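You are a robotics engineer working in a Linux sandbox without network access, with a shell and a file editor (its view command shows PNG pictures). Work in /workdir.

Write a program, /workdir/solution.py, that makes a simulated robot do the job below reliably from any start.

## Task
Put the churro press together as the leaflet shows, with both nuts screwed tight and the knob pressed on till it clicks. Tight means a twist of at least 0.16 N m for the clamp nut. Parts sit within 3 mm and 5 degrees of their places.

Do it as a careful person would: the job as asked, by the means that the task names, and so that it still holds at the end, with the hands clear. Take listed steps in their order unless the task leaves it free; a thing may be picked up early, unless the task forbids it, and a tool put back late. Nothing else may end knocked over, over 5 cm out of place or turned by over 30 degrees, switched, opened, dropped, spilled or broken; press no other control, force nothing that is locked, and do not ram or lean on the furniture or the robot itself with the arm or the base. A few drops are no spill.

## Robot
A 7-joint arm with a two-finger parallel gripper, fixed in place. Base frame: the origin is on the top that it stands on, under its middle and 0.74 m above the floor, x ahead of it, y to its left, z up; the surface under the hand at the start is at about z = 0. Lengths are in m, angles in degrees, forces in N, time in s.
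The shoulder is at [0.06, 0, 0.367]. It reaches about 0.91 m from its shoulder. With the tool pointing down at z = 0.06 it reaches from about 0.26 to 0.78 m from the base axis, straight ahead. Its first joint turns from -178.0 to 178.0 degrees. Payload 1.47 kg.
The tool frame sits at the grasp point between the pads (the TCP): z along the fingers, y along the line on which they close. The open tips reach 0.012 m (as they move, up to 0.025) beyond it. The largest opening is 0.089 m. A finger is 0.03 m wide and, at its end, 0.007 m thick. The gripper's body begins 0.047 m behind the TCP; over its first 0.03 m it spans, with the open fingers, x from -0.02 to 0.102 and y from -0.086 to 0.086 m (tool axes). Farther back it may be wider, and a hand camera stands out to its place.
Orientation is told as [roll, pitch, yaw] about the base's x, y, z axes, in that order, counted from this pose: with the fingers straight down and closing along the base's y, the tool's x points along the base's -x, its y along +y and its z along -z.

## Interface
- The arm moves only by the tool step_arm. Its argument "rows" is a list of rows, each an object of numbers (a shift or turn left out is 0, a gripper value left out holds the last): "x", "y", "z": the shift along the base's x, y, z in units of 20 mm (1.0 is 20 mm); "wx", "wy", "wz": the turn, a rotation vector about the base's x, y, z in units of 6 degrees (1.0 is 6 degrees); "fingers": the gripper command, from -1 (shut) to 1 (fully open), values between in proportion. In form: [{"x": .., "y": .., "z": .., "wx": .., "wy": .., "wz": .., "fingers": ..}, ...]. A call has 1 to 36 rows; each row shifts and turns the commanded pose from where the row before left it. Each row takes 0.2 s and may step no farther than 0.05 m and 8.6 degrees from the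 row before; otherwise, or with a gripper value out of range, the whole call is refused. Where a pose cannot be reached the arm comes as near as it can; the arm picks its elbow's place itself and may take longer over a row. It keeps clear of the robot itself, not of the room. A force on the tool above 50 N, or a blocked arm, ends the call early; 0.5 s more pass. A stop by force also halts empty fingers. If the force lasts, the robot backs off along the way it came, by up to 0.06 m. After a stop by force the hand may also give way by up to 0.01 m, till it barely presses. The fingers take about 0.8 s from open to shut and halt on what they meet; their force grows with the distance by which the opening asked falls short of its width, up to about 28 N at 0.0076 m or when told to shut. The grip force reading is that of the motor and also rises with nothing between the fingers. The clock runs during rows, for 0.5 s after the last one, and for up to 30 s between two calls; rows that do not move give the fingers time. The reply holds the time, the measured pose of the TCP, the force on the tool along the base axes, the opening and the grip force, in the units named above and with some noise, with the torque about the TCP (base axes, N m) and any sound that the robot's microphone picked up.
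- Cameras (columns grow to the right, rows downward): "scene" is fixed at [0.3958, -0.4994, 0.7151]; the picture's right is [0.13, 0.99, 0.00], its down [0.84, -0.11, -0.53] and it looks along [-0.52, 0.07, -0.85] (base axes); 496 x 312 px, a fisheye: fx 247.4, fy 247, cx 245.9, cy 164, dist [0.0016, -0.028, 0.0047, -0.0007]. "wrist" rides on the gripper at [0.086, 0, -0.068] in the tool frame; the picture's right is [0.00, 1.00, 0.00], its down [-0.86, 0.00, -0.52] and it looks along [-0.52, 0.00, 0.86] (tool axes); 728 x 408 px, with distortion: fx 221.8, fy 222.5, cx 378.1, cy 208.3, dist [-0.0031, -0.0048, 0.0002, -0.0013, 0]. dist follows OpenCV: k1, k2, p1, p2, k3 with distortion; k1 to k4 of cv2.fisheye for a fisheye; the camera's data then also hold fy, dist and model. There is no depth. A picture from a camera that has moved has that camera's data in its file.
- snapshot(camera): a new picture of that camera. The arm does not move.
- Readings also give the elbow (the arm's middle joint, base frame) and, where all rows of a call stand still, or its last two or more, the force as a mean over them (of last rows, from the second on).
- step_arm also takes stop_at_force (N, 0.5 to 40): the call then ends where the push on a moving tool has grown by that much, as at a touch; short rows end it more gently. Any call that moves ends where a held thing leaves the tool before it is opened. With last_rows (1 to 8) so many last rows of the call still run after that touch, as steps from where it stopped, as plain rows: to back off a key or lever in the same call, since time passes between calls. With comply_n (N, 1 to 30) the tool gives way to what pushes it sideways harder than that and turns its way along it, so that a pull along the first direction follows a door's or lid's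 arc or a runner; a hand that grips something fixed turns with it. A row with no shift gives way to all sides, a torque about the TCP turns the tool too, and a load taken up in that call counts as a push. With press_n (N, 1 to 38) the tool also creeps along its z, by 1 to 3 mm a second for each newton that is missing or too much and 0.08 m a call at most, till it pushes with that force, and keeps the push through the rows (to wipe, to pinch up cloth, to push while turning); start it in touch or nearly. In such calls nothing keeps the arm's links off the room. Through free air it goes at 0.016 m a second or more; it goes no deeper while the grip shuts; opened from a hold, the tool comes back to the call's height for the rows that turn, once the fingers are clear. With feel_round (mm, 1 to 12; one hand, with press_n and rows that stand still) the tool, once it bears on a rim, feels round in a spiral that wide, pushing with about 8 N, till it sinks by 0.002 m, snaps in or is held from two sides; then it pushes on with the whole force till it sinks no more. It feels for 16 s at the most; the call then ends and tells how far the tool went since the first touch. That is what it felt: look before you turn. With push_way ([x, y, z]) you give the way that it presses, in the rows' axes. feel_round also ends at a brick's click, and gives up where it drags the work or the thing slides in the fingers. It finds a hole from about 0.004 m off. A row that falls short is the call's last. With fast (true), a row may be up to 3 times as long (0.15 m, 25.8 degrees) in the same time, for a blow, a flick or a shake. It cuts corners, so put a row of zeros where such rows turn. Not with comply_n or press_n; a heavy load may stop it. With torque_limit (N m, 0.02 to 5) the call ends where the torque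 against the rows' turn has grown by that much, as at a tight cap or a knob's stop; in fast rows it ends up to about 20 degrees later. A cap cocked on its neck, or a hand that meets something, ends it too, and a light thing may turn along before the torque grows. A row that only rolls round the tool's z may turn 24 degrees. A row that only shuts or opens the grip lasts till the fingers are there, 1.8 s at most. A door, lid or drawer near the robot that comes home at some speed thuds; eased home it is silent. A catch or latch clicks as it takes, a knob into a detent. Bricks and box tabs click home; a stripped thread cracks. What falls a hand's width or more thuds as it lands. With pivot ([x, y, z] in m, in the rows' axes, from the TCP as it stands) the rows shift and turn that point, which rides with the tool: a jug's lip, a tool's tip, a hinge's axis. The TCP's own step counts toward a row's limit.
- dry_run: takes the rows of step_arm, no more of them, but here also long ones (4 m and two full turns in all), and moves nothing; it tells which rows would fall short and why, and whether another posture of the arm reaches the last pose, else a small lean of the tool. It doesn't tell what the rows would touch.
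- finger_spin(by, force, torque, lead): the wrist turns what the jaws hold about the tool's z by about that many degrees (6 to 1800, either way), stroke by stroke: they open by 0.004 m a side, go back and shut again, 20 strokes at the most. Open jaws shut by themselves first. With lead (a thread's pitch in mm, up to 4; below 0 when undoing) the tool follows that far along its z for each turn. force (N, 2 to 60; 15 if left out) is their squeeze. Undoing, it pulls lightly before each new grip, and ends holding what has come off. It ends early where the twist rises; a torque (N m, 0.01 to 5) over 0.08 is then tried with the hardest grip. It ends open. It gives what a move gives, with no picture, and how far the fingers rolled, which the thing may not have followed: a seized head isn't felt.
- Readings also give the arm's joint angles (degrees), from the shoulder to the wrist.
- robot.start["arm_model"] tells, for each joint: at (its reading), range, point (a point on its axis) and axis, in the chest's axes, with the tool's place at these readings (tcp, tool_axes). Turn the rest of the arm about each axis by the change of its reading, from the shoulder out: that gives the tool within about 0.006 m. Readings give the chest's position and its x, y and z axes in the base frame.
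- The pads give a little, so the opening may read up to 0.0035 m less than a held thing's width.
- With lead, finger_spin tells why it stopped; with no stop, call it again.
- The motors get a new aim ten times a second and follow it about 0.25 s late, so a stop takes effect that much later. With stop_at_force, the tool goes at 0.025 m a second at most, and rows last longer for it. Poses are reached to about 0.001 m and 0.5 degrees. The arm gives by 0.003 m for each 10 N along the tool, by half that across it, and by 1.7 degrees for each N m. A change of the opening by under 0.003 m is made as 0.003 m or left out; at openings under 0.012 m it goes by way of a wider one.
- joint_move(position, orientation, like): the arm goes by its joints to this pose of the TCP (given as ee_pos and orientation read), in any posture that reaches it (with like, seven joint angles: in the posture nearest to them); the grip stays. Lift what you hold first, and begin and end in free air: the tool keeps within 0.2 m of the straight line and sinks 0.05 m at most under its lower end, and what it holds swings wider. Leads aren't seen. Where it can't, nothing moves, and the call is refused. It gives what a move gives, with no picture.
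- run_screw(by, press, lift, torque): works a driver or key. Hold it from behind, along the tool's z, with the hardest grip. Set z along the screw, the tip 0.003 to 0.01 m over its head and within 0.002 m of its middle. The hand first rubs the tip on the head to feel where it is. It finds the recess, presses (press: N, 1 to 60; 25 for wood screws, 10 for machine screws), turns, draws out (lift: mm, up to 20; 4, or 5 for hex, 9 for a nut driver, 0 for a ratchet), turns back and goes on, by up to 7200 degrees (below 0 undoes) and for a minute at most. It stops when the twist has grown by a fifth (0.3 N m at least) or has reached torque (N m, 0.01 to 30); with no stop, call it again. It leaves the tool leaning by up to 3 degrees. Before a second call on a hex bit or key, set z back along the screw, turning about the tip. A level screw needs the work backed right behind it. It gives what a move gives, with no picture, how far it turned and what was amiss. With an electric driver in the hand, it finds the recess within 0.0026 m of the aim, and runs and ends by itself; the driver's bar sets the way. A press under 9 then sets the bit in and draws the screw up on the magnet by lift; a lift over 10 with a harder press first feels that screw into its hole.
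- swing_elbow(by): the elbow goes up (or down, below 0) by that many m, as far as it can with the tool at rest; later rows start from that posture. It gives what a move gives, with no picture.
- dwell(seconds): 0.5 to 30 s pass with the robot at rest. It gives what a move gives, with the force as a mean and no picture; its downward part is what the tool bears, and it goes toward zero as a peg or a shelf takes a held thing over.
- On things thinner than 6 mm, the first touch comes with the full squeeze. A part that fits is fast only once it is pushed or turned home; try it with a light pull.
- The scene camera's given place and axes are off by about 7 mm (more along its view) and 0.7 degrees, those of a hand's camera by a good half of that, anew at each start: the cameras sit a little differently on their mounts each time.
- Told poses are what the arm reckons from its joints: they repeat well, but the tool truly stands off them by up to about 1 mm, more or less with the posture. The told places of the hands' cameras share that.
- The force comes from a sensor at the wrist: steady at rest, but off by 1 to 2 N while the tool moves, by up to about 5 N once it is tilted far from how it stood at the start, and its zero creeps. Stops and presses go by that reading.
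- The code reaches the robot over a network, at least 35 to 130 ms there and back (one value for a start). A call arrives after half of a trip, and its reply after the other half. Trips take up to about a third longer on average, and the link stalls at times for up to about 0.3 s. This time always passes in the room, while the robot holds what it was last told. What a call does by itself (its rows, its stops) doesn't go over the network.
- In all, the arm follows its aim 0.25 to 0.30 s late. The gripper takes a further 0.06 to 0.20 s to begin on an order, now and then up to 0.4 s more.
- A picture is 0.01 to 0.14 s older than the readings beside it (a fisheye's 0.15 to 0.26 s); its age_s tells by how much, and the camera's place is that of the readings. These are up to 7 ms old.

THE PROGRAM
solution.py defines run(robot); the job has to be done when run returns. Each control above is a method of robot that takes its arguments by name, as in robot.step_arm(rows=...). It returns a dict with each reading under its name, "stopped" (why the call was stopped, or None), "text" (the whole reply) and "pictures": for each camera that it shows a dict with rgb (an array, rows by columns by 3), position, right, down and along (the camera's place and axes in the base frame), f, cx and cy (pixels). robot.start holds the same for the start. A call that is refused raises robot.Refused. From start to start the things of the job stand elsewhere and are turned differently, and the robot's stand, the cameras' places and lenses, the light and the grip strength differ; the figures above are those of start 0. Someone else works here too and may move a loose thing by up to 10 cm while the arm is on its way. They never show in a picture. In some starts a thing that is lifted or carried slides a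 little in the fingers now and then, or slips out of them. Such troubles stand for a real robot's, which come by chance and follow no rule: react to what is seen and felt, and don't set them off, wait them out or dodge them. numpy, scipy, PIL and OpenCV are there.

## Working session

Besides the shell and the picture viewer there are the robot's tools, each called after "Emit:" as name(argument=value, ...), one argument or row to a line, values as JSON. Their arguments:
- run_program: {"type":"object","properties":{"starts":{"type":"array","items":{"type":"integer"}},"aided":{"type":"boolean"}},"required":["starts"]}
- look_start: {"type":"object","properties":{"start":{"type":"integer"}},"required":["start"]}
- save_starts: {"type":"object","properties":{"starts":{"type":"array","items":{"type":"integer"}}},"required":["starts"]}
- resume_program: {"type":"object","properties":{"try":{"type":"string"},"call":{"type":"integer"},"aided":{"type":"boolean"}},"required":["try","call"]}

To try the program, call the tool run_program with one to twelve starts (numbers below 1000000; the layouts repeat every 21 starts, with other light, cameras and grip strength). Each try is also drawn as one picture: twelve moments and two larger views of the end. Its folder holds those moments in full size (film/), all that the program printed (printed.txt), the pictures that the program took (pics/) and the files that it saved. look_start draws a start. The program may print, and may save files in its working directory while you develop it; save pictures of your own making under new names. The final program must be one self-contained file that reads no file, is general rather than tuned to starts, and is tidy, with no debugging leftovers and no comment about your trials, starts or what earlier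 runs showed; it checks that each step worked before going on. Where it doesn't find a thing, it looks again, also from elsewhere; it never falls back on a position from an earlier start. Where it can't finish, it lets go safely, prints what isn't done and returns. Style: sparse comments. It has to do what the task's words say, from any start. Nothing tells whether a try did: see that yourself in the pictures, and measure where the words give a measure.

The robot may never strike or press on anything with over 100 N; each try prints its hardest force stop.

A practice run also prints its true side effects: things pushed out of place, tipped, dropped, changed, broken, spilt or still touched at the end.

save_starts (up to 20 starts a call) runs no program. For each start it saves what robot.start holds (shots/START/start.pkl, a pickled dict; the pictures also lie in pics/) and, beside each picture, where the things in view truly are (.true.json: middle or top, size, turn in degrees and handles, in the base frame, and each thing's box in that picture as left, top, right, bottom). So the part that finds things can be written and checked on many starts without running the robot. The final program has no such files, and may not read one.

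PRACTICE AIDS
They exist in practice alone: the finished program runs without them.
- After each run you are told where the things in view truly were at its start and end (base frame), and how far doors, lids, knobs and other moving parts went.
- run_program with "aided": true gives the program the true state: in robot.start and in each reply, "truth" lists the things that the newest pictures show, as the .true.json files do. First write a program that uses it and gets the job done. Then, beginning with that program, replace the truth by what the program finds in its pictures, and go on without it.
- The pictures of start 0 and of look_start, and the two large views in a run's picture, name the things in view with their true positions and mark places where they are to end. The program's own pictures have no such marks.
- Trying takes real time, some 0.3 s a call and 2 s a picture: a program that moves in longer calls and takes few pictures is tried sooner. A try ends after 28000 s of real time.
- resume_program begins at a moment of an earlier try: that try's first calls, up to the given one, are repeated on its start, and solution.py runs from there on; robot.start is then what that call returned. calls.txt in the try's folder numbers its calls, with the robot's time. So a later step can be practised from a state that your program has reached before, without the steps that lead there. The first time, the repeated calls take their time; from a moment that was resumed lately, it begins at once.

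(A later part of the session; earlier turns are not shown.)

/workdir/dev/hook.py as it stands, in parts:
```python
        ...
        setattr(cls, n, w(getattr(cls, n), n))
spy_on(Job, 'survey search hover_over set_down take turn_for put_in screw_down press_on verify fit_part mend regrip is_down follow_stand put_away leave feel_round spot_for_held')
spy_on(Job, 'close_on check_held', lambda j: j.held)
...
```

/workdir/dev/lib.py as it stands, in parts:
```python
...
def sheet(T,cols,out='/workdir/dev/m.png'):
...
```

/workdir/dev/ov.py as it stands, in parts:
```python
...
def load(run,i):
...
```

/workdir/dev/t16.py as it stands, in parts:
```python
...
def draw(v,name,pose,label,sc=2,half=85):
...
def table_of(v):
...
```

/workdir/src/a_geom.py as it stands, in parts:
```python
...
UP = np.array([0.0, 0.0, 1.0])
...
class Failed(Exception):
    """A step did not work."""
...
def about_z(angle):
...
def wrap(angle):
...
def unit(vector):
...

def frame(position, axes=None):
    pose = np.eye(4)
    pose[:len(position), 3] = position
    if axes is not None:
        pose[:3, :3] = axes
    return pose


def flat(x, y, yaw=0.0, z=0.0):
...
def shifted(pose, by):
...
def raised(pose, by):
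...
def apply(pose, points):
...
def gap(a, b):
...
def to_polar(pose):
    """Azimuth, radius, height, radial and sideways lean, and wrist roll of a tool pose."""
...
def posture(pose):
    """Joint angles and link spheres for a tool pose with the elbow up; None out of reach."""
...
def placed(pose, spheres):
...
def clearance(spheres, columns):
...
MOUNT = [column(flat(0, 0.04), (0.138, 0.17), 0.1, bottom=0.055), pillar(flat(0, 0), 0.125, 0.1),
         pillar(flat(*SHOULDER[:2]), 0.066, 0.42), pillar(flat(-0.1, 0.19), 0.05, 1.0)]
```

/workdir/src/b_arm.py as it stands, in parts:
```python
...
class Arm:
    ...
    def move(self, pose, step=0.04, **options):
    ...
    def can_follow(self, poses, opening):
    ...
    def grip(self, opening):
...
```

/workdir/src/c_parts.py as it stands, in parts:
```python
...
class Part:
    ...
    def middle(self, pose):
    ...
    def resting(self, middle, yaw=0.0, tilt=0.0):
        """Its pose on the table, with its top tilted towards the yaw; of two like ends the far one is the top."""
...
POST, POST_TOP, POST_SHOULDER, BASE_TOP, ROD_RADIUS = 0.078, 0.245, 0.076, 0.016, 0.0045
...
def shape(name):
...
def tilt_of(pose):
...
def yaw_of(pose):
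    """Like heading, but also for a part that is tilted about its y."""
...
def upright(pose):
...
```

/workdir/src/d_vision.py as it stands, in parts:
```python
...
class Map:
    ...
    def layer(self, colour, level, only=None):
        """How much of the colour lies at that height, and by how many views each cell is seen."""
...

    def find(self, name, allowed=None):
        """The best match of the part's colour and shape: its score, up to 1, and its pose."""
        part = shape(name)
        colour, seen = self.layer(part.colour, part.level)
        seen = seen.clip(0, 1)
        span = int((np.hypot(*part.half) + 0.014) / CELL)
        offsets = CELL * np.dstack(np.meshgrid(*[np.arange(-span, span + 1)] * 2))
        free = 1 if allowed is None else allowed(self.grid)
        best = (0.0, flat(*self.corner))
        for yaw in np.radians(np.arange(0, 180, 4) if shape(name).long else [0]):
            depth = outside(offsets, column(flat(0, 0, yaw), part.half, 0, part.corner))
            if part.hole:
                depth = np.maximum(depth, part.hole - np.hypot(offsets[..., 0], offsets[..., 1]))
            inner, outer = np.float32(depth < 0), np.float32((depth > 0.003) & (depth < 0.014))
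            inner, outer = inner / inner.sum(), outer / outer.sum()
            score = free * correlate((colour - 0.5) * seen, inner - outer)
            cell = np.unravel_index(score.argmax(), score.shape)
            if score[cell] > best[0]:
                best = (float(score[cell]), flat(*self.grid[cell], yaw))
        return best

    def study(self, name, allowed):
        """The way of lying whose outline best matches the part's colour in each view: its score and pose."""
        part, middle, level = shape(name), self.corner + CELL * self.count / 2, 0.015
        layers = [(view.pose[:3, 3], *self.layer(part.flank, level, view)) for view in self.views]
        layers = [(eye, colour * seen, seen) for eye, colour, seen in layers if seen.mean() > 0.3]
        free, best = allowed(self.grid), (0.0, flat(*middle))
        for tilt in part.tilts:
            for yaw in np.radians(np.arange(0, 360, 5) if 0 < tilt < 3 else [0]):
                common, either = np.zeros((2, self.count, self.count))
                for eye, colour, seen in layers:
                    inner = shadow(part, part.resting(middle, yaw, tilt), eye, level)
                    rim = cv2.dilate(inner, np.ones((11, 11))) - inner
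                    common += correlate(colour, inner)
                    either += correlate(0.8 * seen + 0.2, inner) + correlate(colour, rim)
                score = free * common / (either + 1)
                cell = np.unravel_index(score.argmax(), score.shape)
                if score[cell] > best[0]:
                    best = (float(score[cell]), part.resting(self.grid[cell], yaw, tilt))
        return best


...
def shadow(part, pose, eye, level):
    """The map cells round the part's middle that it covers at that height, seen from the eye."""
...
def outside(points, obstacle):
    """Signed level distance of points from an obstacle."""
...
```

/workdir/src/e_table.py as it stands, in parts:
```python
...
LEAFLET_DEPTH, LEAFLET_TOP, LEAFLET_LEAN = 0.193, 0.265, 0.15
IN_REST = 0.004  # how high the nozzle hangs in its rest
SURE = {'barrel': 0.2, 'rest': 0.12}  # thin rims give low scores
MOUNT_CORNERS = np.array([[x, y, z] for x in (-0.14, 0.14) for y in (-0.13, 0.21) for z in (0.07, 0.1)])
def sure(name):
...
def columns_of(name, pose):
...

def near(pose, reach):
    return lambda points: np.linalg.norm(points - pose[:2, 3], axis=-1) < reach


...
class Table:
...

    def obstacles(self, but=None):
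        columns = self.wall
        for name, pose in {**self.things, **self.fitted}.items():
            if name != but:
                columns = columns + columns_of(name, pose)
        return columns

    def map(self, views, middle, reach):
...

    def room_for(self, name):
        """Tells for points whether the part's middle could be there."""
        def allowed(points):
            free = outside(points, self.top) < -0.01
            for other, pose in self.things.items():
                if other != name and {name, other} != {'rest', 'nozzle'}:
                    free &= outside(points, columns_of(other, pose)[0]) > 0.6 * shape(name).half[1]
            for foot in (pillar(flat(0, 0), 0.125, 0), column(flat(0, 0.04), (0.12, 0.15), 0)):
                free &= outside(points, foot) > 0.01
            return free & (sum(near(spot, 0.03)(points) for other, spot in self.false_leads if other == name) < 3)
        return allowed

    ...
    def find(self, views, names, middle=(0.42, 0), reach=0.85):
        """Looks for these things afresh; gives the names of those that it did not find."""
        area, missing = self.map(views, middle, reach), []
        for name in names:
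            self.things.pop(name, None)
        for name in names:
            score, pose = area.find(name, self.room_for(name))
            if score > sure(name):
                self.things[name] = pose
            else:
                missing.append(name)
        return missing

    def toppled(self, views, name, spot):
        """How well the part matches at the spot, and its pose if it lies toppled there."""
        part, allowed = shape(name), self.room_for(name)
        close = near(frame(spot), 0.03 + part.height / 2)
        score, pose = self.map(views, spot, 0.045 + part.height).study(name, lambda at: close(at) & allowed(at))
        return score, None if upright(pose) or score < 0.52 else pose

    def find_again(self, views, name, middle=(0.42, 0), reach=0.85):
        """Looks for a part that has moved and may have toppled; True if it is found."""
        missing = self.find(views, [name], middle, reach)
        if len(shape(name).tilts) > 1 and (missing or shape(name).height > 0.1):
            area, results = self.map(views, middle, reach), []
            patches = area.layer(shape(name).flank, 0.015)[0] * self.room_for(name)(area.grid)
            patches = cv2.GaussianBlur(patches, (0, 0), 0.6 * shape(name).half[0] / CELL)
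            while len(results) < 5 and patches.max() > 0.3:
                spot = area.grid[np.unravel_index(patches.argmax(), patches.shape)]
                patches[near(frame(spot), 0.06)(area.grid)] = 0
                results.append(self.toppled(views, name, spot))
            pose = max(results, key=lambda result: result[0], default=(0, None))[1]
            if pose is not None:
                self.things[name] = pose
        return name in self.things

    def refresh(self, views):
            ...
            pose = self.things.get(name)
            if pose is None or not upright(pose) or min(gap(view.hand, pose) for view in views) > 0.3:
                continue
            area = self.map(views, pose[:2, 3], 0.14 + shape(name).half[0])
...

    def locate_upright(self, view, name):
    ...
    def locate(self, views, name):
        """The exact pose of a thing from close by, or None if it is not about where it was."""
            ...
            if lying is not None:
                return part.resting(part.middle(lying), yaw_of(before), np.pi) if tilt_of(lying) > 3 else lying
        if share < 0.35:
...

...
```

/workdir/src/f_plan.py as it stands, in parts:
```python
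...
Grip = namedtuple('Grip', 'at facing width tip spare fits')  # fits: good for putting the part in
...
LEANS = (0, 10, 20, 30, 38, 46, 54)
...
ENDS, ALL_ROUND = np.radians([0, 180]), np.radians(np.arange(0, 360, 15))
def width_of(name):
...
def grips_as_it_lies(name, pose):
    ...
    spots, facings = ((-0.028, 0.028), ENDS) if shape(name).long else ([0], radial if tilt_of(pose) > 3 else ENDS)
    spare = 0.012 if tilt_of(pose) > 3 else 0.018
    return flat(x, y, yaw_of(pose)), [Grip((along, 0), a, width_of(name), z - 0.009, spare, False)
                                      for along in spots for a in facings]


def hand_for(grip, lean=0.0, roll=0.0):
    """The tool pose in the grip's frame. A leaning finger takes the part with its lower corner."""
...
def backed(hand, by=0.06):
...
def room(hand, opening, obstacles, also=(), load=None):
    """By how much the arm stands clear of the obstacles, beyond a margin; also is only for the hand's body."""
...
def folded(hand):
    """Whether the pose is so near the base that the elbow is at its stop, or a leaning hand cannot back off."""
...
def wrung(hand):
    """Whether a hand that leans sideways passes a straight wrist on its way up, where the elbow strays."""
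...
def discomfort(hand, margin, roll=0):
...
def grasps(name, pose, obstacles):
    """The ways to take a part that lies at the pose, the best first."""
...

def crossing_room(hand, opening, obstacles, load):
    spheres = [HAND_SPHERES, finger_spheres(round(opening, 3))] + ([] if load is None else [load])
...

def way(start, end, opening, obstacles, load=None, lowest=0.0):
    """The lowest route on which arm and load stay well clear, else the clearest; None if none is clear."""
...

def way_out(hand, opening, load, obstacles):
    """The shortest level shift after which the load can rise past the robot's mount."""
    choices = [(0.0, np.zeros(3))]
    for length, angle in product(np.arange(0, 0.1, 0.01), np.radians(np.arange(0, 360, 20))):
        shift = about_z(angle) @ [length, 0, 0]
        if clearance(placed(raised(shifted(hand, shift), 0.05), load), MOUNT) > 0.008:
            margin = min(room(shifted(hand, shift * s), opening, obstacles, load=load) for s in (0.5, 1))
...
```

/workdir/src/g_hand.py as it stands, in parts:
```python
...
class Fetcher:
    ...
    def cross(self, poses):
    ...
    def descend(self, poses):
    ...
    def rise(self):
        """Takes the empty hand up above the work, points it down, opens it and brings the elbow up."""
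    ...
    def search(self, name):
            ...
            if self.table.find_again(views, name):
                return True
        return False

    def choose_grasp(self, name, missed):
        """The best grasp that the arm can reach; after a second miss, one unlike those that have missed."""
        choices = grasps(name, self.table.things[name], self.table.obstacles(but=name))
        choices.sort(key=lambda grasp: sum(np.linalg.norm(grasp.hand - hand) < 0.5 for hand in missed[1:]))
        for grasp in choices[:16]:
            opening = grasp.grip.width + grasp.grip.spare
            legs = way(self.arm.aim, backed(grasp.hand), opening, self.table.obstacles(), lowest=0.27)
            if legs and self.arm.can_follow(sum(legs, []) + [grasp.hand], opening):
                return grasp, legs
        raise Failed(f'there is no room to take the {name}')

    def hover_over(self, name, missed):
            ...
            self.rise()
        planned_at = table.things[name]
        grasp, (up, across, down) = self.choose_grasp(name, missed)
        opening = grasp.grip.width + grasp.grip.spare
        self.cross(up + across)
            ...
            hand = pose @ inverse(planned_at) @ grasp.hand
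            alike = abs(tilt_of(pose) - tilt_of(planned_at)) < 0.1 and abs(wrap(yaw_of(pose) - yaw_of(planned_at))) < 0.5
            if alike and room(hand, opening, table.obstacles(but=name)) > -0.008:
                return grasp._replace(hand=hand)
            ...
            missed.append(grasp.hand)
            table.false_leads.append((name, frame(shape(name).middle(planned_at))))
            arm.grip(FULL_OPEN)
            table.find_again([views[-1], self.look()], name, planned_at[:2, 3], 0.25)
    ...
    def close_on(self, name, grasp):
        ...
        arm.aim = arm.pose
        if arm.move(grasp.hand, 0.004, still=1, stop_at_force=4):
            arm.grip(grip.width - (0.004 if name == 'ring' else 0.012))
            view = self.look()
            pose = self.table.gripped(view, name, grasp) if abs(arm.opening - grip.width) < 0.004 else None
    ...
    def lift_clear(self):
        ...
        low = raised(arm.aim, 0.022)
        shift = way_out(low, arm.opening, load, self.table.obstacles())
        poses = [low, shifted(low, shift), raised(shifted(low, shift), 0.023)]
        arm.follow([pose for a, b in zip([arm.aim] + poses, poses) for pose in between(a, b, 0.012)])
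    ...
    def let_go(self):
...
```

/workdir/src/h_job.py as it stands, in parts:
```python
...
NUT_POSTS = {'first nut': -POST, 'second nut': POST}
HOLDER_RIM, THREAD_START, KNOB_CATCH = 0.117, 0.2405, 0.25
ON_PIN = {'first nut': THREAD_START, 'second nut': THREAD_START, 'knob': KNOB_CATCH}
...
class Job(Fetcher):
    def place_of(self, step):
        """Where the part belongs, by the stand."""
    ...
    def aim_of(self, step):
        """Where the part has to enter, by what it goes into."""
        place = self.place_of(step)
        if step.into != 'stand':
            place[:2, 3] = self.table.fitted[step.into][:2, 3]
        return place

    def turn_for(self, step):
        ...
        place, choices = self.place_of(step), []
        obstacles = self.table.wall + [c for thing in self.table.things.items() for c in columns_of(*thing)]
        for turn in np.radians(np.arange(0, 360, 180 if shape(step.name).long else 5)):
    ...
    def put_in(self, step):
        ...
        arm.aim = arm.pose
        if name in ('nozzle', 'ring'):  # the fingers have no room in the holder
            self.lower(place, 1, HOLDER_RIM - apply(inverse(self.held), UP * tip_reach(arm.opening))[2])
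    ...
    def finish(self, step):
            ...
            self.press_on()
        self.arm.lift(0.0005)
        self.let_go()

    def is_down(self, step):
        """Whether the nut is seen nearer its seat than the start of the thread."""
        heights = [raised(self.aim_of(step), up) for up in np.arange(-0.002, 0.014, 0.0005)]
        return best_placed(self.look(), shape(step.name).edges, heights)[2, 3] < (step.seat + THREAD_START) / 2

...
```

View /tmp/a.png

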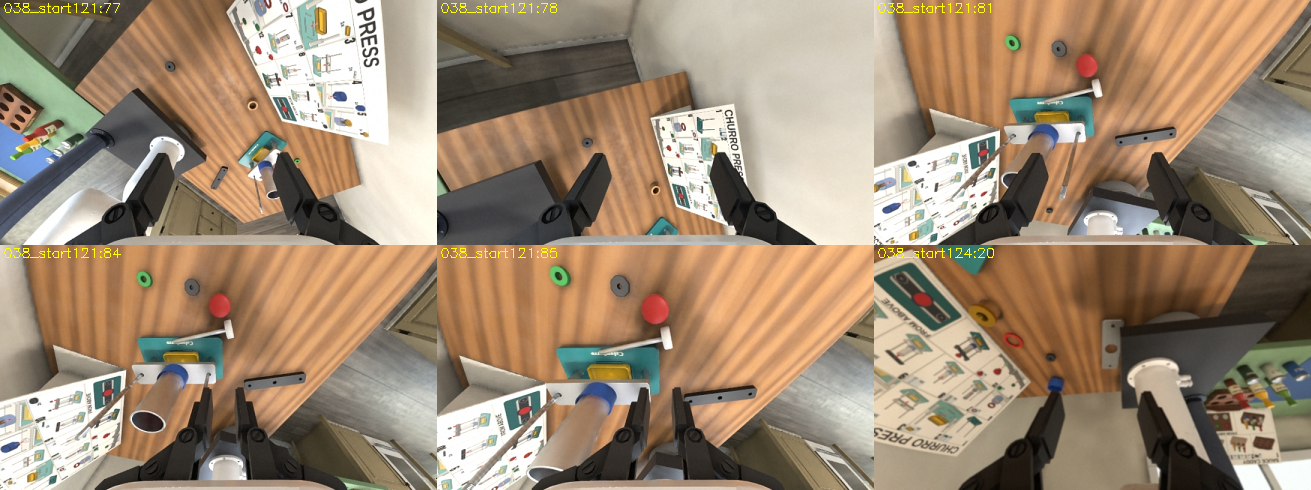

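```bash
cd /workdir; cp -r src /tmp/src_038; python3 - <<'E'
def sub(f,a,b,n=1):
    s=open(f).read(); assert s.count(a)>=1,(f,a); open(f,'w').write(s.replace(a,b) if n==0 else s.replace(a,b,n))
# ---- vision
sub('src/d_vision.py','''    def find(self, name, allowed=None):
        """The best match of the part's colour and shape: its score, up to 1, and its pose."""
        part = shape(name)
        colour, seen = self.layer(part.colour, part.level)''','''    def find(self, name, allowed, lift=0.0):
        """The best match of the part's colour and shape: its score, up to 1, and its pose."""
        part = shape(name)
        colour, seen = self.layer(part.colour, part.level + lift)''')
sub('src/d_vision.py','''        free = 1 if allowed is None else allowed(self.grid)
        best = (0.0, flat(*self.corner))''','''        free, best = allowed(self.grid), (0.0, flat(*self.corner))''')
sub('src/d_vision.py','flat(*self.grid[cell], yaw))','flat(*self.grid[cell], yaw, lift))')
sub('src/d_vision.py','def study(self, name, allowed):','def study(self, name, allowed, lift=0.0):')
sub('src/d_vision.py','self.count / 2, 0.015','self.count / 2, 0.015 + lift')
sub('src/d_vision.py','shadow(part, part.resting(middle, yaw, tilt), eye, level)','shadow(part, raised(part.resting(middle, yaw, tilt), lift), eye, level)')
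sub('src/d_vision.py','best = (float(score[cell]), part.resting(self.grid[cell], yaw, tilt))','best = (float(score[cell]), raised(part.resting(self.grid[cell], yaw, tilt), lift))')
# ---- table
sub('src/e_table.py','''IN_REST = 0.004  # how high the nozzle hangs in its rest
''','''IN_REST, ON_STAND = 0.004, 0.011  # how high the nozzle hangs in its rest, and a part lies on or against the stand
''')
sub('src/e_table.py','''    def obstacles(self, but=None):
        columns = self.wall
        for name, pose in {**self.things, **self.fitted}.items():
            if name != but:
                columns = columns + columns_of(name, pose)
        return columns
''','''    def obstacles(self, but=None):
        return self.wall + all_columns({**self.things, **self.fitted}, but)

    def on_stand(self, name, pose):
        base = columns_of('stand', self.things['stand'])[0]
        return outside(apply(pose, shape(name).points)[:, :2], base).min() < -0.004
''')
sub('src/e_table.py','''def near(pose, reach):''','''def all_columns(things, but=None):
    return [one for name, pose in things.items() if name != but for one in columns_of(name, pose)]


def near(pose, reach):''')
sub('src/e_table.py','''    def room_for(self, name):
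        """Tells for points whether the part's middle could be there."""''','''    def room_for(self, name, also_on=None):
        """Tells for points whether the part's middle could be there."""''')
sub('src/e_table.py',"if other != name and {name, other} != {'rest', 'nozzle'}:","if other not in (name, also_on) and {name, other} != {'rest', 'nozzle'}:")
sub('src/e_table.py','''        part, allowed = shape(name), self.room_for(name)
        close = near(frame(spot), 0.03 + part.height / 2)
        score, pose = self.map(views, spot, 0.045 + part.height).study(name, lambda at: close(at) & allowed(at))
        return''','''        part, allowed = shape(name), self.room_for(name, 'stand')
        area, close = self.map(views, spot, 0.045 + part.height), near(frame(spot), 0.03 + part.height / 2)
        for lift in (0.0, ON_STAND):
            score, pose = area.study(name, lambda at: close(at) & allowed(at), lift)
            if not self.on_stand(name, pose):
                break
        return''')
sub('src/e_table.py',"self.room_for(name)(area.grid)","self.room_for(name, 'stand')(area.grid)")
sub('src/e_table.py','''                self.things[name] = pose
        return name in self.things
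''','''                self.things[name] = pose
        if name not in self.things:
            area = self.map(views, self.things['stand'][:2, 3], 0.3)
            score, pose = area.find(name, self.room_for(name, 'stand'), ON_STAND)
            if score > 0.8 * sure(name) and self.on_stand(name, pose):
                self.things[name] = pose
        return name in self.things
''')
sub('src/e_table.py','''            if pose is None or not upright(pose) or min(gap(view.hand, pose) for view in views) > 0.3:
                continue''','''            if pose is None or not upright(pose) or self.on_stand(name, pose):
                continue
            if min(gap(view.hand, pose) for view in views) > 0.3:
                continue''')
sub('src/e_table.py',"return part.resting(part.middle(lying), yaw_of(before), np.pi) if tilt_of(lying) > 3 else lying",
 "return lying @ flat(0, 0, yaw_of(lying) - yaw_of(before)) if tilt_of(lying) > 3 else lying")
# ---- plan
sub('src/f_plan.py','''    spare = 0.012 if tilt_of(pose) > 3 else 0.018
    return flat(x, y, yaw_of(pose)), [Grip((along, 0), a, width_of(name), z - 0.009, spare, False)
                                      for along in spots for a in facings]
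''','''    spare = 0.012 if tilt_of(pose) > 3 else 0.018
    ground = BASE_TOP * (apply(pose, shape(name).points)[:, 2].min() > ON_STAND / 2)
    return flat(x, y, yaw_of(pose), ground), [Grip((along, 0), a, width_of(name), z - ground - 0.009, spare, False)
                                              for along in spots for a in facings]
''')
sub('src/f_plan.py','''def crossing_room(''','''def way_into_open(name, pose, table):
    """The level shift that takes a part farthest from other things without its running into one."""
    body, obstacles = placed(pose, shape(name).spheres), table.obstacles(but=name) + MOUNT
    least = [min(clearance(body, [one]), 0.004) - 0.002 for one in obstacles]

    def merit(shift):
        track = np.vstack([body + [*shift * s, 0] for s in (0.25, 0.5, 0.75, 1)])
        squeeze = min(0, *(clearance(track, [one]) - limit for one, limit in zip(obstacles, least)))
        end = body + [*shift, 0]
        space = min(clearance(end, obstacles), -outside(end[:, :2], table.top).max() - 0.04, 0.05)
        return space + 5 * squeeze - np.linalg.norm(shift) / 10

    return max((about_z(angle) @ [length, 0, 0] for angle in ALL_ROUND for length in (0.05, 0.08, 0.11)), key=merit)


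def pressings(name, pose, shift, obstacles):
    """Poses with the shut fingertips on top of a part, from which the hand can drag it; the best first."""
    part, found = shape(name), []
    spots = [(x, 0) for x in np.linspace(-0.75, 0.75, 5) * part.half[0]] if part.long else [(0, 0)]
    for at, facing, lean in product(spots if not part.hole or part.long else [], ALL_ROUND, np.radians(LEANS)):
        pass
    return found


def crossing_room(''')
s=open('src/f_plan.py').read(); a,b=s.index('def pressings'),s.index('def crossing_room')
s=s[:a]+'''def pressings(name, pose, shift, obstacles):
    """Poses with the shut fingertips on top of a part, from which the hand can drag it; the best first."""
    part, found = shape(name), []
    spots = np.array([-0.7, -0.4, 0.4, 0.7] if part.long else [0]) * part.half[0]
    level, top = flat(*part.middle(pose)[:2], yaw_of(pose)), apply(pose, part.points)[:, 2].max()
    for x, facing, lean in product(spots, ALL_ROUND, {sign * lean for lean in LEANS for sign in (1, -1)}):
        hand = level @ hand_for(Grip((x, 0), facing, 0, top, 0, False), np.radians(lean))
        margin = room(hand, 0, obstacles)
        if margin > -0.003 and not folded(hand):
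            margin = min(margin, *(room(other, 0, obstacles) for other in (backed(hand), shifted(hand, shift))))
            if margin > -0.003:
                found.append((discomfort(hand, margin) + abs(lean) / 12 + abs(x) / 0.04 + 12 * wrung(hand), hand))
    return [hand for _, hand in sorted(found, key=lambda item: item[0])]


'''+s[b:]
open('src/f_plan.py','w').write(s)
sub('src/f_plan.py','''def way_out(hand, opening, load, obstacles):
    """The shortest level shift after which the load can rise past the robot's mount."""
    choices = [(0.0, np.zeros(3))]''','''def way_out(hand, opening, load, table):
    """The shortest level shift after which the load can rise past the robot's mount and the press."""
    obstacles, overhead = table.obstacles(), MOUNT + all_columns(table.fitted)
    choices = [(0.0, np.zeros(3))]''')
sub('src/f_plan.py','load), MOUNT) > 0.008:','load), overhead) > 0.008:')
# ---- hand
sub('src/g_hand.py','load, self.table.obstacles())\n        poses','load, self.table)\n        poses')
sub('src/g_hand.py','''    def choose_grasp(self, name, missed):
        """The best grasp that the arm can reach; after a second miss, one unlike those that have missed."""
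        choices = grasps(name, self.table.things[name], self.table.obstacles(but=name))
        choices.sort(key=lambda grasp: sum(np.linalg.norm(grasp.hand - hand) < 0.5 for hand in missed[1:]))
        for grasp in choices[:16]:
            opening = grasp.grip.width + grasp.grip.spare
            legs = way(self.arm.aim, backed(grasp.hand), opening, self.table.obstacles(), lowest=0.27)
            if legs and self.arm.can_follow(sum(legs, []) + [grasp.hand], opening):
                return grasp, legs
        raise Failed(f'there is no room to take the {name}')
''','''    def approach(self, hand, opening):
        """The poses up, across and down to just short of the hand pose; None if the arm cannot get there."""
        legs = way(self.arm.aim, backed(hand), opening, self.table.obstacles(), lowest=0.27)
        return legs if legs and self.arm.can_follow(sum(legs, []) + [hand], opening) else None

    def choose_grasp(self, name, missed):
        """The best grasp that the arm can reach; after a second miss, one unlike those that have missed."""
        pose = self.table.things[name]
        askew = upright(pose) and self.table.on_stand(name, pose)
        choices = [] if askew else grasps(name, pose, self.table.obstacles(but=name))
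        choices.sort(key=lambda grasp: sum(np.linalg.norm(grasp.hand - hand) < 0.5 for hand in missed[1:]))
        for grasp in choices[:16]:
            if legs := self.approach(grasp.hand, grasp.grip.width + grasp.grip.spare):
                return grasp, legs
        return None

    def drag(self, name):
        """Pulls a part that cannot be taken where it lies into the open, with the shut fingertips pressed on it."""
        arm, table, pose = self.arm, self.table, self.table.things[name]
        shift = way_into_open(name, pose, table)
        for hand in pressings(name, pose, shift, table.obstacles(but=name))[:16]:
            if legs := self.approach(hand, 0):
                break
        else:
            raise Failed(f'there is no room to take the {name}')
        self.cross(legs[0] + legs[1])
        arm.grip(0)
        table.doubt(name)
        self.descend(legs[2] + [backed(hand, 0.035)])
        if not arm.move(backed(hand, -0.02), 0.003, stop_at_force=3):
            arm.move(shifted(arm.aim, shift), 0.005, press_n=5, push_way=[0, 0, -1])
            table.things[name] = shifted(pose, shift - UP * apply(pose, shape(name).points)[:, 2].min())
        else:
            del table.things[name]
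        arm.move(backed(arm.aim), 0.015)
        self.rise()
''')
sub('src/g_hand.py','''        planned_at = table.things[name]
        grasp, (up, across, down) = self.choose_grasp(name, missed)
''','''        planned_at, choice = table.things[name], self.choose_grasp(name, missed)
        if choice is None:
            return self.drag(name)
        grasp, (up, across, down) = choice
''')
sub('src/g_hand.py','''            alike = abs(tilt_of(pose) - tilt_of(planned_at)) < 0.1 and abs(wrap(yaw_of(pose) - yaw_of(planned_at))) < 0.5
''','''            alike = (abs(tilt_of(pose) - tilt_of(planned_at)) < 0.1 and abs(pose - planned_at)[2, 3] < ON_STAND / 2
                     and abs(wrap(yaw_of(pose) - yaw_of(planned_at))) < 0.5)
''')
sub('src/g_hand.py','''            table.false_leads.append((name, frame(shape(name).middle(planned_at))))
''','''            table.doubt(name)
''')
sub('src/e_table.py','''    def room_for(''','''    def doubt(self, name):
        """Counts a vain try at the part's spot; after three the spot is ruled out."""
        self.false_leads.append((name, frame(shape(name).middle(self.things[name]))))

    def room_for(''')
sub('src/g_hand.py','''        if arm.move(grasp.hand, 0.004, still=1, stop_at_force=4):
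            arm.grip(grip.width - (0.004 if name == 'ring' else 0.012))
''','''        there = arm.move(grasp.hand, 0.004, still=1, stop_at_force=4)
        if there or not grasp.direct and (arm.aim - grasp.hand)[2, 3] < 0.003 and arm.lift(0.0007):
            arm.grip(grip.width - (0.004 if name == 'ring' else 0.012))
''')
sub('src/g_hand.py','''                return True
            arm.grip(grip.width + grip.spare)''','''                return True
            if arm.opening < grip.width:
                self.table.doubt(name)
            arm.grip(grip.width + grip.spare)''')
# ---- job
sub('src/h_job.py','''        """Where the part has to enter, by what it goes into."""
        place = self.place_of(step)
        if step.into != 'stand':
            place[:2, 3] = self.table.fitted[step.into][:2, 3]
        return place
''','''        """Where the part has to enter: by what it goes into, a little towards its place."""
        place = self.place_of(step)
        if step.into != 'stand':
            into = self.table.fitted[step.into][:2, 3]
            place[:2, 3] = into + capped((place[:2, 3] - into) / 2, 0.0006)
        return place
''')
sub('src/a_geom.py','''def frame(''','''def capped(vector, length):
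    return unit(vector) * min(np.linalg.norm(vector), length)


def frame(''')
sub('src/h_job.py',"obstacles = self.table.wall + [c for thing in self.table.things.items() for c in columns_of(*thing)]","obstacles = self.table.wall + all_columns(self.table.things)")
sub('src/h_job.py','''        self.arm.lift(0.0005)
        self.let_go()
''','''        self.arm.lift(0.0005)
        if step.name != 'knob':  # eased to the middle, so that the play of the parts does not add up
            off = (self.place_of(step) - self.arm.pose @ self.held)[:2, 3]
            reach = 0.0005 if step.name in DROPPED_IN else 0.002
            self.arm.move(shifted(self.arm.aim, capped(off, reach)), 0.0006, stop_at_force=2.5)
        self.let_go()
''')
sub('src/h_job.py',"if name in ('nozzle', 'ring'):  # the fingers have no room in the holder","if name in DROPPED_IN:")
sub('src/h_job.py',"HOLDER_RIM, THREAD","DROPPED_IN = ('nozzle', 'ring')  # the fingers have no room in the holder\nHOLDER_RIM, THREAD")
E
sed -i "s/follow_stand put_away/drag follow_stand put_away/" dev/hook.py; ./build.sh; cd dev; cat > t34.py <<'E'
from t16 import *
def show(h): return h[:3,3].round(3), np.degrees(to_polar(h)[3:]).round(), posture(h).joints.round(), wrung(h)
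v=load('038_start124',44); T=table_of(v); p=T.things['plate']; t=time.time()
sh=way_into_open('plate',p,T); P=pressings('plate',p,sh,T.obstacles(but='plate')); print(p[:3,3],sh,len(P),time.time()-t)
for h in P[:4]: print(*show(h), room(h,0,T.obstacles(but='plate')))
out=[]
for idx in (range(74,81),(84,85)):
    V=[load('038_start121',i) for i in idx]; T=table_of(V[-1]); T.false_leads=[]; t=time.time()
    if len(V)>2: T.find_again(V,'plunger'); p=T.things['plunger']
    else: T.things['plunger']=p; p=T.locate(V,'plunger')
    print(shape('plunger').middle(p),np.degrees([yaw_of(p),tilt_of(p)]),time.time()-t); out.append(draw(V[1],'plunger',p,''))
for g in grasps('plunger',p,T.obstacles(but='plunger'))[:3]: print(*show(g.hand))
print(T.toppled(V,'plunger',np.array([.25,-.42]))[0], T.locate_upright(V[-1],'plunger')[1])
sheet(out,2)
E
python3 t34.py
```

```text
[ 0.1601 -0.0143  0.    ] [0.05 0.   0.  ] 34 0.6858181953430176
[0.167 0.051 0.038] [-17.  10. -32.] [ 29.  11.   0. 176.  51.  15. -16.] False 0.004617508730307831
[0.167 0.023 0.039] [-29.   9. -18.] [  7.  14.   0. 171.  16.  25.  -3.] False 0.00519174065928122
[0.167 0.051 0.038] [-19.   6. -17.] [ 30.  11.   0. 177.  33.  13. -12.] False 0.004337048707947596
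[0.167 0.024 0.039] [-30.   2.  -3.] [ 11.  14.   0. 171.   3.  25.  -1.] False 0.004873109685659044
[ 0.295 -0.395  0.025] [35. 97.] 14.93380069732666
[ 0.294 -0.396  0.025] [40. 97.] 1.7894690036773682
[ 0.282 -0.406  0.046] [ -4.  20. 101.] [ -67.   35.    0.  121.   34.   35. -137.] False
[ 0.282 -0.406  0.043] [  0.   0. 101.] [ -61.   32.    0.  129.   -0.   19. -101.] False
[ 0.279 -0.408  0.047] [ -6.  29. 102.] [ -72.   38.    0.  116.   40.   46. -145.] False
0.6661869228607209 0.0
```

```bash
cd /workdir && ls && wc -l src/*.py && cat build.sh && cat src/a_geom.py src/b_arm.py
```

```text
L
S
build.sh
dev
pics
runs
shots
solution.py
src
start0
  196 src/a_geom.py
  150 src/b_arm.py
  121 src/c_parts.py
  331 src/d_vision.py
  211 src/e_table.py
  250 src/f_plan.py
  292 src/g_hand.py
  280 src/h_job.py
 1831 total
#!/bin/bash
cd /workdir
if [ "$1" = final ]; then cat src/[a-z]_*.py > solution.py; else cat src/[a-z]_*.py dev/hook.py "$@" > solution.py; fi
python3 -c "import ast;ast.parse(open('solution.py').read())"
"""Puts the churro press together, guided by the wrist camera and the force sensor."""
from collections import namedtuple
from contextlib import suppress
from functools import cached_property, lru_cache
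from itertools import islice, product

import cv2
import numpy as np
from scipy.ndimage import gaussian_filter1d
from scipy.spatial.transform import Rotation

UP = np.array([0.0, 0.0, 1.0])
DOWN = np.diag([1.0, -1.0, -1.0])  # fingers down, camera towards +x
SHOULDER = np.array([0.06, 0.0, 0.367])
FULL_OPEN = 0.089


class Failed(Exception):
    """A step did not work."""


# ---------------------------------------------------------------- geometry

def rotation(vector):
    return cv2.Rodrigues(np.asarray(vector, float))[0]


def rotvec(matrix):
    return Rotation.from_matrix(matrix).as_rotvec()


def about_z(angle):
    return rotation(UP * angle)


def wrap(angle):
    return (angle + np.pi) % (2 * np.pi) - np.pi


def unit(vector):
    return vector / max(np.linalg.norm(vector), 1e-9)


def capped(vector, length):
    return unit(vector) * min(np.linalg.norm(vector), length)


def frame(position, axes=None):
    pose = np.eye(4)
    pose[:len(position), 3] = position
    if axes is not None:
        pose[:3, :3] = axes
    return pose


def flat(x, y, yaw=0.0, z=0.0):
    return frame([x, y, z], about_z(yaw))


def shifted(pose, by):
    return frame(by) @ pose


def raised(pose, by):
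    return shifted(pose, UP * by)


def inverse(pose):
    return np.linalg.inv(pose)


def apply(pose, points):
    return np.asarray(points) @ pose[:3, :3].T + pose[:3, 3]


def heading(pose):
    return np.arctan2(pose[1, 0], pose[0, 0])


def gap(a, b):
    return np.linalg.norm(a[:2, 3] - b[:2, 3])


def swing(start, end):
    """The shortest rotation vector from one direction to another."""
    axis = np.cross(start, end)
    return unit(axis) * np.arctan2(np.linalg.norm(axis), start @ end)


def to_polar(pose):
    """Azimuth, radius, height, radial and sideways lean, and wrist roll of a tool pose."""
    x, y = pose[:2, 3] - SHOULDER[:2]
    azimuth = np.arctan2(y, x)
    local = about_z(-azimuth) @ pose[:3, :3]
    lean = swing(-UP, local[:, 2])
    roll = heading(rotation(-lean) @ local)
    return np.array([azimuth, np.hypot(x, y), pose[2, 3], -lean[1], lean[0], roll])


def from_polar(azimuth, radius, height, outward=0.0, sideways=0.0, roll=0.0):
    turn = about_z(azimuth)
    axes = turn @ rotation([sideways, -outward, 0]) @ about_z(roll) @ DOWN
    return frame(turn @ [radius, 0, height] + [*SHOULDER[:2], 0], axes)


# ---------------------------------------------------------------- the robot's body

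UPPER_ARM, FOREARM, FOREARM_BEND = 0.2977, 0.3512, np.radians(12.75)
WRIST_BACK, WRIST_ASIDE, STRETCH = 0.2467, 0.076, 0.644
Posture = namedtuple('Posture', 'joints spheres')


def posture(pose):
    """Joint angles and link spheres for a tool pose with the elbow up; None out of reach."""
    along = pose[:3, 2]
    bend = pose[:3, 3] - WRIST_BACK * along
    outward = unit((bend - SHOULDER) * [1, 1, 0])
    aside = unit(outward - outward @ along * along)
    for _ in range(6):
        wrist = bend - WRIST_ASIDE * aside
        span = wrist - SHOULDER
        outward = unit(span * [1, 1, 0])
        length = np.clip(np.linalg.norm(span), 0.14, STRETCH)
        pitch = np.arctan2(span @ outward, span[2])
        upper = pitch - np.arccos((UPPER_ARM ** 2 + length ** 2 - FOREARM ** 2) / (2 * UPPER_ARM * length))
        lower = pitch + np.arccos((FOREARM ** 2 + length ** 2 - UPPER_ARM ** 2) / (2 * FOREARM * length))
        lower += FOREARM_BEND
        forearm = np.sin(lower) * outward + np.cos(lower) * UP
        aside = unit(0.1 * aside + np.sign(forearm @ aside) * (forearm - forearm @ along * along))
    hinge, level = np.cross(aside, along), np.cross(UP, outward)
    if not 0.09 < np.linalg.norm(span) < STRETCH or hinge @ level < 0.3:
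        return None
    joints = np.degrees([np.arctan2(outward[1], outward[0]), upper - 0.177, 0, lower - upper + 0.177,
                         np.arctan2(np.cross(level, hinge) @ forearm, level @ hinge),
                         np.arctan2(forearm @ aside, forearm @ along),
                         np.arctan2(-aside @ pose[:3, 1], aside @ pose[:3, 0])])
    elbow = SHOULDER + UPPER_ARM * (np.sin(upper) * outward + np.cos(upper) * UP)
    spheres = [[*elbow, 0.065], [*bend, 0.042], [*(bend + wrist) / 2, 0.042]]
    spheres += [[*wrist + hinge * side, 0.04] for side in (-0.04, 0.04)]
    spheres += [[*wrist - forearm * back, min(0.04 + back / 4, 0.052)] for back in np.arange(0, 0.33, 0.025)]
    return Posture(joints, np.array(spheres))


def tip_reach(opening):
    """How far the fingertips stand beyond the TCP."""
    return np.interp(opening, [0, 0.018, 0.036, 0.053, 0.071, 0.089],
                     [0.0246, 0.0251, 0.0245, 0.0225, 0.0183, 0.0123])


@lru_cache(maxsize=None)
def finger_spheres(opening):
    tip = tip_reach(opening)
    profile = [(0.0035, 0.0035, 0.0035), (0.0035, 0.01, 0.0035), (0.006, 0.018, 0.006), (0.007, 0.028, 0.007),
               (0.011, 0.042, 0.011), (0.02, 0.058, 0.013), (0.029, 0.075, 0.014)]
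    return np.array([[x * (0.016 - size), side * (opening / 2 + out), tip - back, size]
                     for out, back, size in profile for side in (-1, 1) for x in (-1, -0.33, 0.33, 1)])


HAND_SPHERES = np.array(
    [[0, y, -0.067, 0.021] for y in np.linspace(-0.04, 0.04, 5)]
    + [[0, y, z, 0.038] for y in (-0.018, 0, 0.018) for z in (-0.1, -0.125)]
    + [[0, 0, z, 0.05] for z in (-0.15, -0.175)] + [[0, 0, z, 0.042] for z in (-0.2, -0.225)]
    + [[x, 0, z, 0.008] for x in np.arange(0.03, 0.09, 0.01) for z in (-0.062, -0.085)]
    + [[0.1, 0, -0.066, 0.02], [0.1, 0, -0.082, 0.018], [-0.04, 0, -0.098, 0.021], [-0.04, 0, -0.112, 0.021]])


def placed(pose, spheres):
    return np.c_[apply(pose, spheres[:, :3]), spheres[:, 3]]


def column(pose, half, top, corner=0.0, at=(0, 0), bottom=-1.0):
    """An obstacle: an upright box with rounded corners."""
    x, y, _ = apply(pose, [*at, 0])
    return [x, y, heading(pose), half[0] - corner, half[1] - corner, corner, top, bottom]


def pillar(pose, radius, top, at=(0, 0)):
    return column(pose, (radius, radius), top, radius, at)


def clearance(spheres, columns):
    if not len(columns):
        return 1.0
    x, y, yaw, half_x, half_y, corner, top, bottom = np.array(columns).T
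    dx, dy = spheres[:, :1] - x, spheres[:, 1:2] - y
    u = abs(dx * np.cos(yaw) + dy * np.sin(yaw)) - half_x
    v = abs(dy * np.cos(yaw) - dx * np.sin(yaw)) - half_y
    side = np.hypot(u.clip(0), v.clip(0)) + np.maximum(u, v).clip(None, 0) - corner
    over = np.maximum(spheres[:, 2:3] - top, bottom - spheres[:, 2:3])
    distance = np.hypot(side.clip(0), over.clip(0)) + np.maximum(side, over).clip(None, 0)
    return (distance - spheres[:, 3:]).min()


MOUNT = [column(flat(0, 0.04), (0.138, 0.17), 0.1, bottom=0.055), pillar(flat(0, 0), 0.125, 0.1),
         pillar(flat(*SHOULDER[:2]), 0.066, 0.42), pillar(flat(-0.1, 0.19), 0.05, 1.0)]


# ---------------------------------------------------------------- moving

class Refusal(Failed):
    """The robot did not take a call."""


def rows_along(start, poses):
    rows = []
    for pose in poses:
        shift = (pose[:3, 3] - start[:3, 3]) / 0.02
        turn = np.degrees(rotvec(pose[:3, :3] @ start[:3, :3].T)) / 6
        rows.append(dict(zip(('x', 'y', 'z', 'wx', 'wy', 'wz'), map(float, [*shift, *turn]))))
        start = pose
    return rows


def between(start, end, step):
    shift, turn = end[:3, 3] - start[:3, 3], rotvec(end[:3, :3] @ start[:3, :3].T)
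    count = int(max(np.linalg.norm(shift) / step, np.linalg.norm(turn) / 0.145) + 0.999) or 1
    return [frame(start[:3, 3] + shift * s, rotation(turn * s) @ start[:3, :3])
            for s in np.arange(1, count + 1) / count]


def within_reach(polar):
    """The pose, drawn in or pushed out as far as the arm needs it."""
    polar = np.array(polar)
    polar[1] = max(polar[1], np.interp(polar[2], [0.08, 0.28], [0.0, 0.22]))
    pose = from_polar(*polar)
    while posture(pose) is None and np.linalg.norm(apply(pose, -WRIST_BACK * UP) - SHOULDER) > 0.6 and polar[1] > 0.4:
        polar[1] -= 0.004
        pose = from_polar(*polar)
    return pose


def leg(start, end):
    """Poses round the base from one polar pose to another, with the wrist inside its range."""
    change = end - start
    shift = np.linalg.norm(change[:3] * [max(start[1], end[1]), 1, 1])
    turn = abs(change[0] + change[5]) + np.hypot(*change[3:5])
    count = int(max(shift / 0.042, turn / 0.135, abs(change[5]) / 0.2) + 0.99)
    return [within_reach(start + change * step / count) for step in range(1, count + 1)]


def route(start, end, height, inside=1.0, erect=False):
    """The poses up to a height, across and down. It turns no farther out than inside, if erect with no lean."""
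    a, b = to_polar(start), to_polar(end)
    turning = (0.32 if abs(a[0] - b[0]) > 0.3 else 0, inside)  # the elbow strays in tight turns
    corners = [np.r_[p[0], np.clip(p[1], *radii), max(p[2], height), p[3:5] * lean, p[5]] for p, radii, lean
               in ((a, (0, 1), 1), (a, turning, not erect), (b, turning, not erect), (b, (0, 1), 1))]
    across = [pose for p, q in zip(corners, corners[1:]) for pose in leg(p, q)]
    return leg(a, corners[0]), across, leg(corners[-1], b)[:-1] + [end]


def stages(poses):
    """Cuts a route wherever it has turned so far round the base that the elbow may have strayed."""
    azimuths, first = [to_polar(pose)[0] for pose in poses], 0
    for last, azimuth in enumerate(azimuths):
        limit = 0.12 if abs(azimuths[-1] - azimuth) < 0.002 else 0.4
        if abs(azimuth - azimuths[first]) > limit or last in (first + 13, len(poses) - 1):
            yield poses[first:last + 1]
            first = last + 1


def euler(pose):
    return Rotation.from_matrix(pose[:3, :3] @ np.diag([-1, 1, -1])).as_euler('xyz', degrees=True).tolist()


class Arm:
    def __init__(self, robot):
        self.robot = robot
        self.reading = robot.start
        self.aim = self.pose
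        self.holding = self.clicked = self.brushed = False

    @property
    def pose(self):
        axes = Rotation.from_euler('xyz', self.reading['orientation'], degrees=True).as_matrix()
        return frame(self.reading['ee_pos'], axes @ np.diag([-1, 1, -1]))

    @property
    def opening(self):
        return self.reading['opening']

    @property
    def bumped(self):
        return any(word in (self.reading['stopped'] or '') for word in ('force', 'blocked'))

    def call(self, control, **arguments):
        try:
            self.reading = getattr(self.robot, control)(**arguments)
        except self.robot.Refused as refusal:
            raise Refusal(f'the robot refused a move ({refusal})')
        self.clicked |= any(f'heard: {sound}' in self.reading['text'] for sound in ('snap', 'click'))
        self.brushed |= 'leant on' in self.reading['text']
        if self.holding and 'left the tool' in self.reading['text']:
            self.aim, self.holding = self.pose, False
            raise Failed('the part slipped out of the fingers')

    def follow(self, poses, still=0, **options):
        """Runs through the poses; False if the arm was stopped or fell short."""
        poses = [step for a, b in zip([self.aim] + poses, poses) for step in between(a, b, 0.049)]
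        poses += poses[-1:] * still
        for first in range(0, len(poses), 36):
            batch = poses[first:first + 36]
            self.call('step_arm', rows=rows_along(self.aim, batch), **options)
            self.aim = batch[-1]
            if self.reading['stopped'] or np.linalg.norm(self.pose[:3, 3] - self.aim[:3, 3]) > 0.004:
                self.aim = self.pose
                return False
        return True

    def move(self, pose, step=0.04, **options):
        return self.follow(between(self.aim, pose, step), **options)

    def lift(self, by, step=0.02):
        return self.move(raised(self.aim, by), step)

    def can_follow(self, poses, opening):
        rows = rows_along(self.aim, poses[::-int(len(poses) / 30 + 1)][::-1])
        rows[0]['fingers'] = 2 * opening / FULL_OPEN - 1
        try:
            return 'fall short' not in self.robot.dry_run(rows=rows)['text']
        except self.robot.Refused:
            return False

    def repose(self, pose):
        """Goes by the joints to the pose, with the elbow up."""
        with suppress(Refusal):
            self.call('joint_move', position=pose[:3, 3].tolist(), orientation=euler(pose),
                      like=posture(pose).joints.tolist())
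            self.aim = pose

    @property
    def drift(self):
        """How many degrees the joints are off the planned posture."""
        plan = posture(self.aim)
        return abs(plan.joints - self.reading['joint angles']).max() if plan else 0.0

    def straighten(self):
        """Brings the elbow back up; a large change of posture has to wait till the hand is empty and high."""
        if 12 < self.drift < (35 if self.holding else 60 if self.aim[2, 3] < 0.4 else 360):
            self.repose(self.aim)

    def grip(self, opening):
        self.call('step_arm', rows=[{'fingers': float(np.clip(2 * opening / FULL_OPEN - 1, -1, 1))}])

    def rest(self, seconds=0.5):
        self.call('dwell', seconds=seconds)
```

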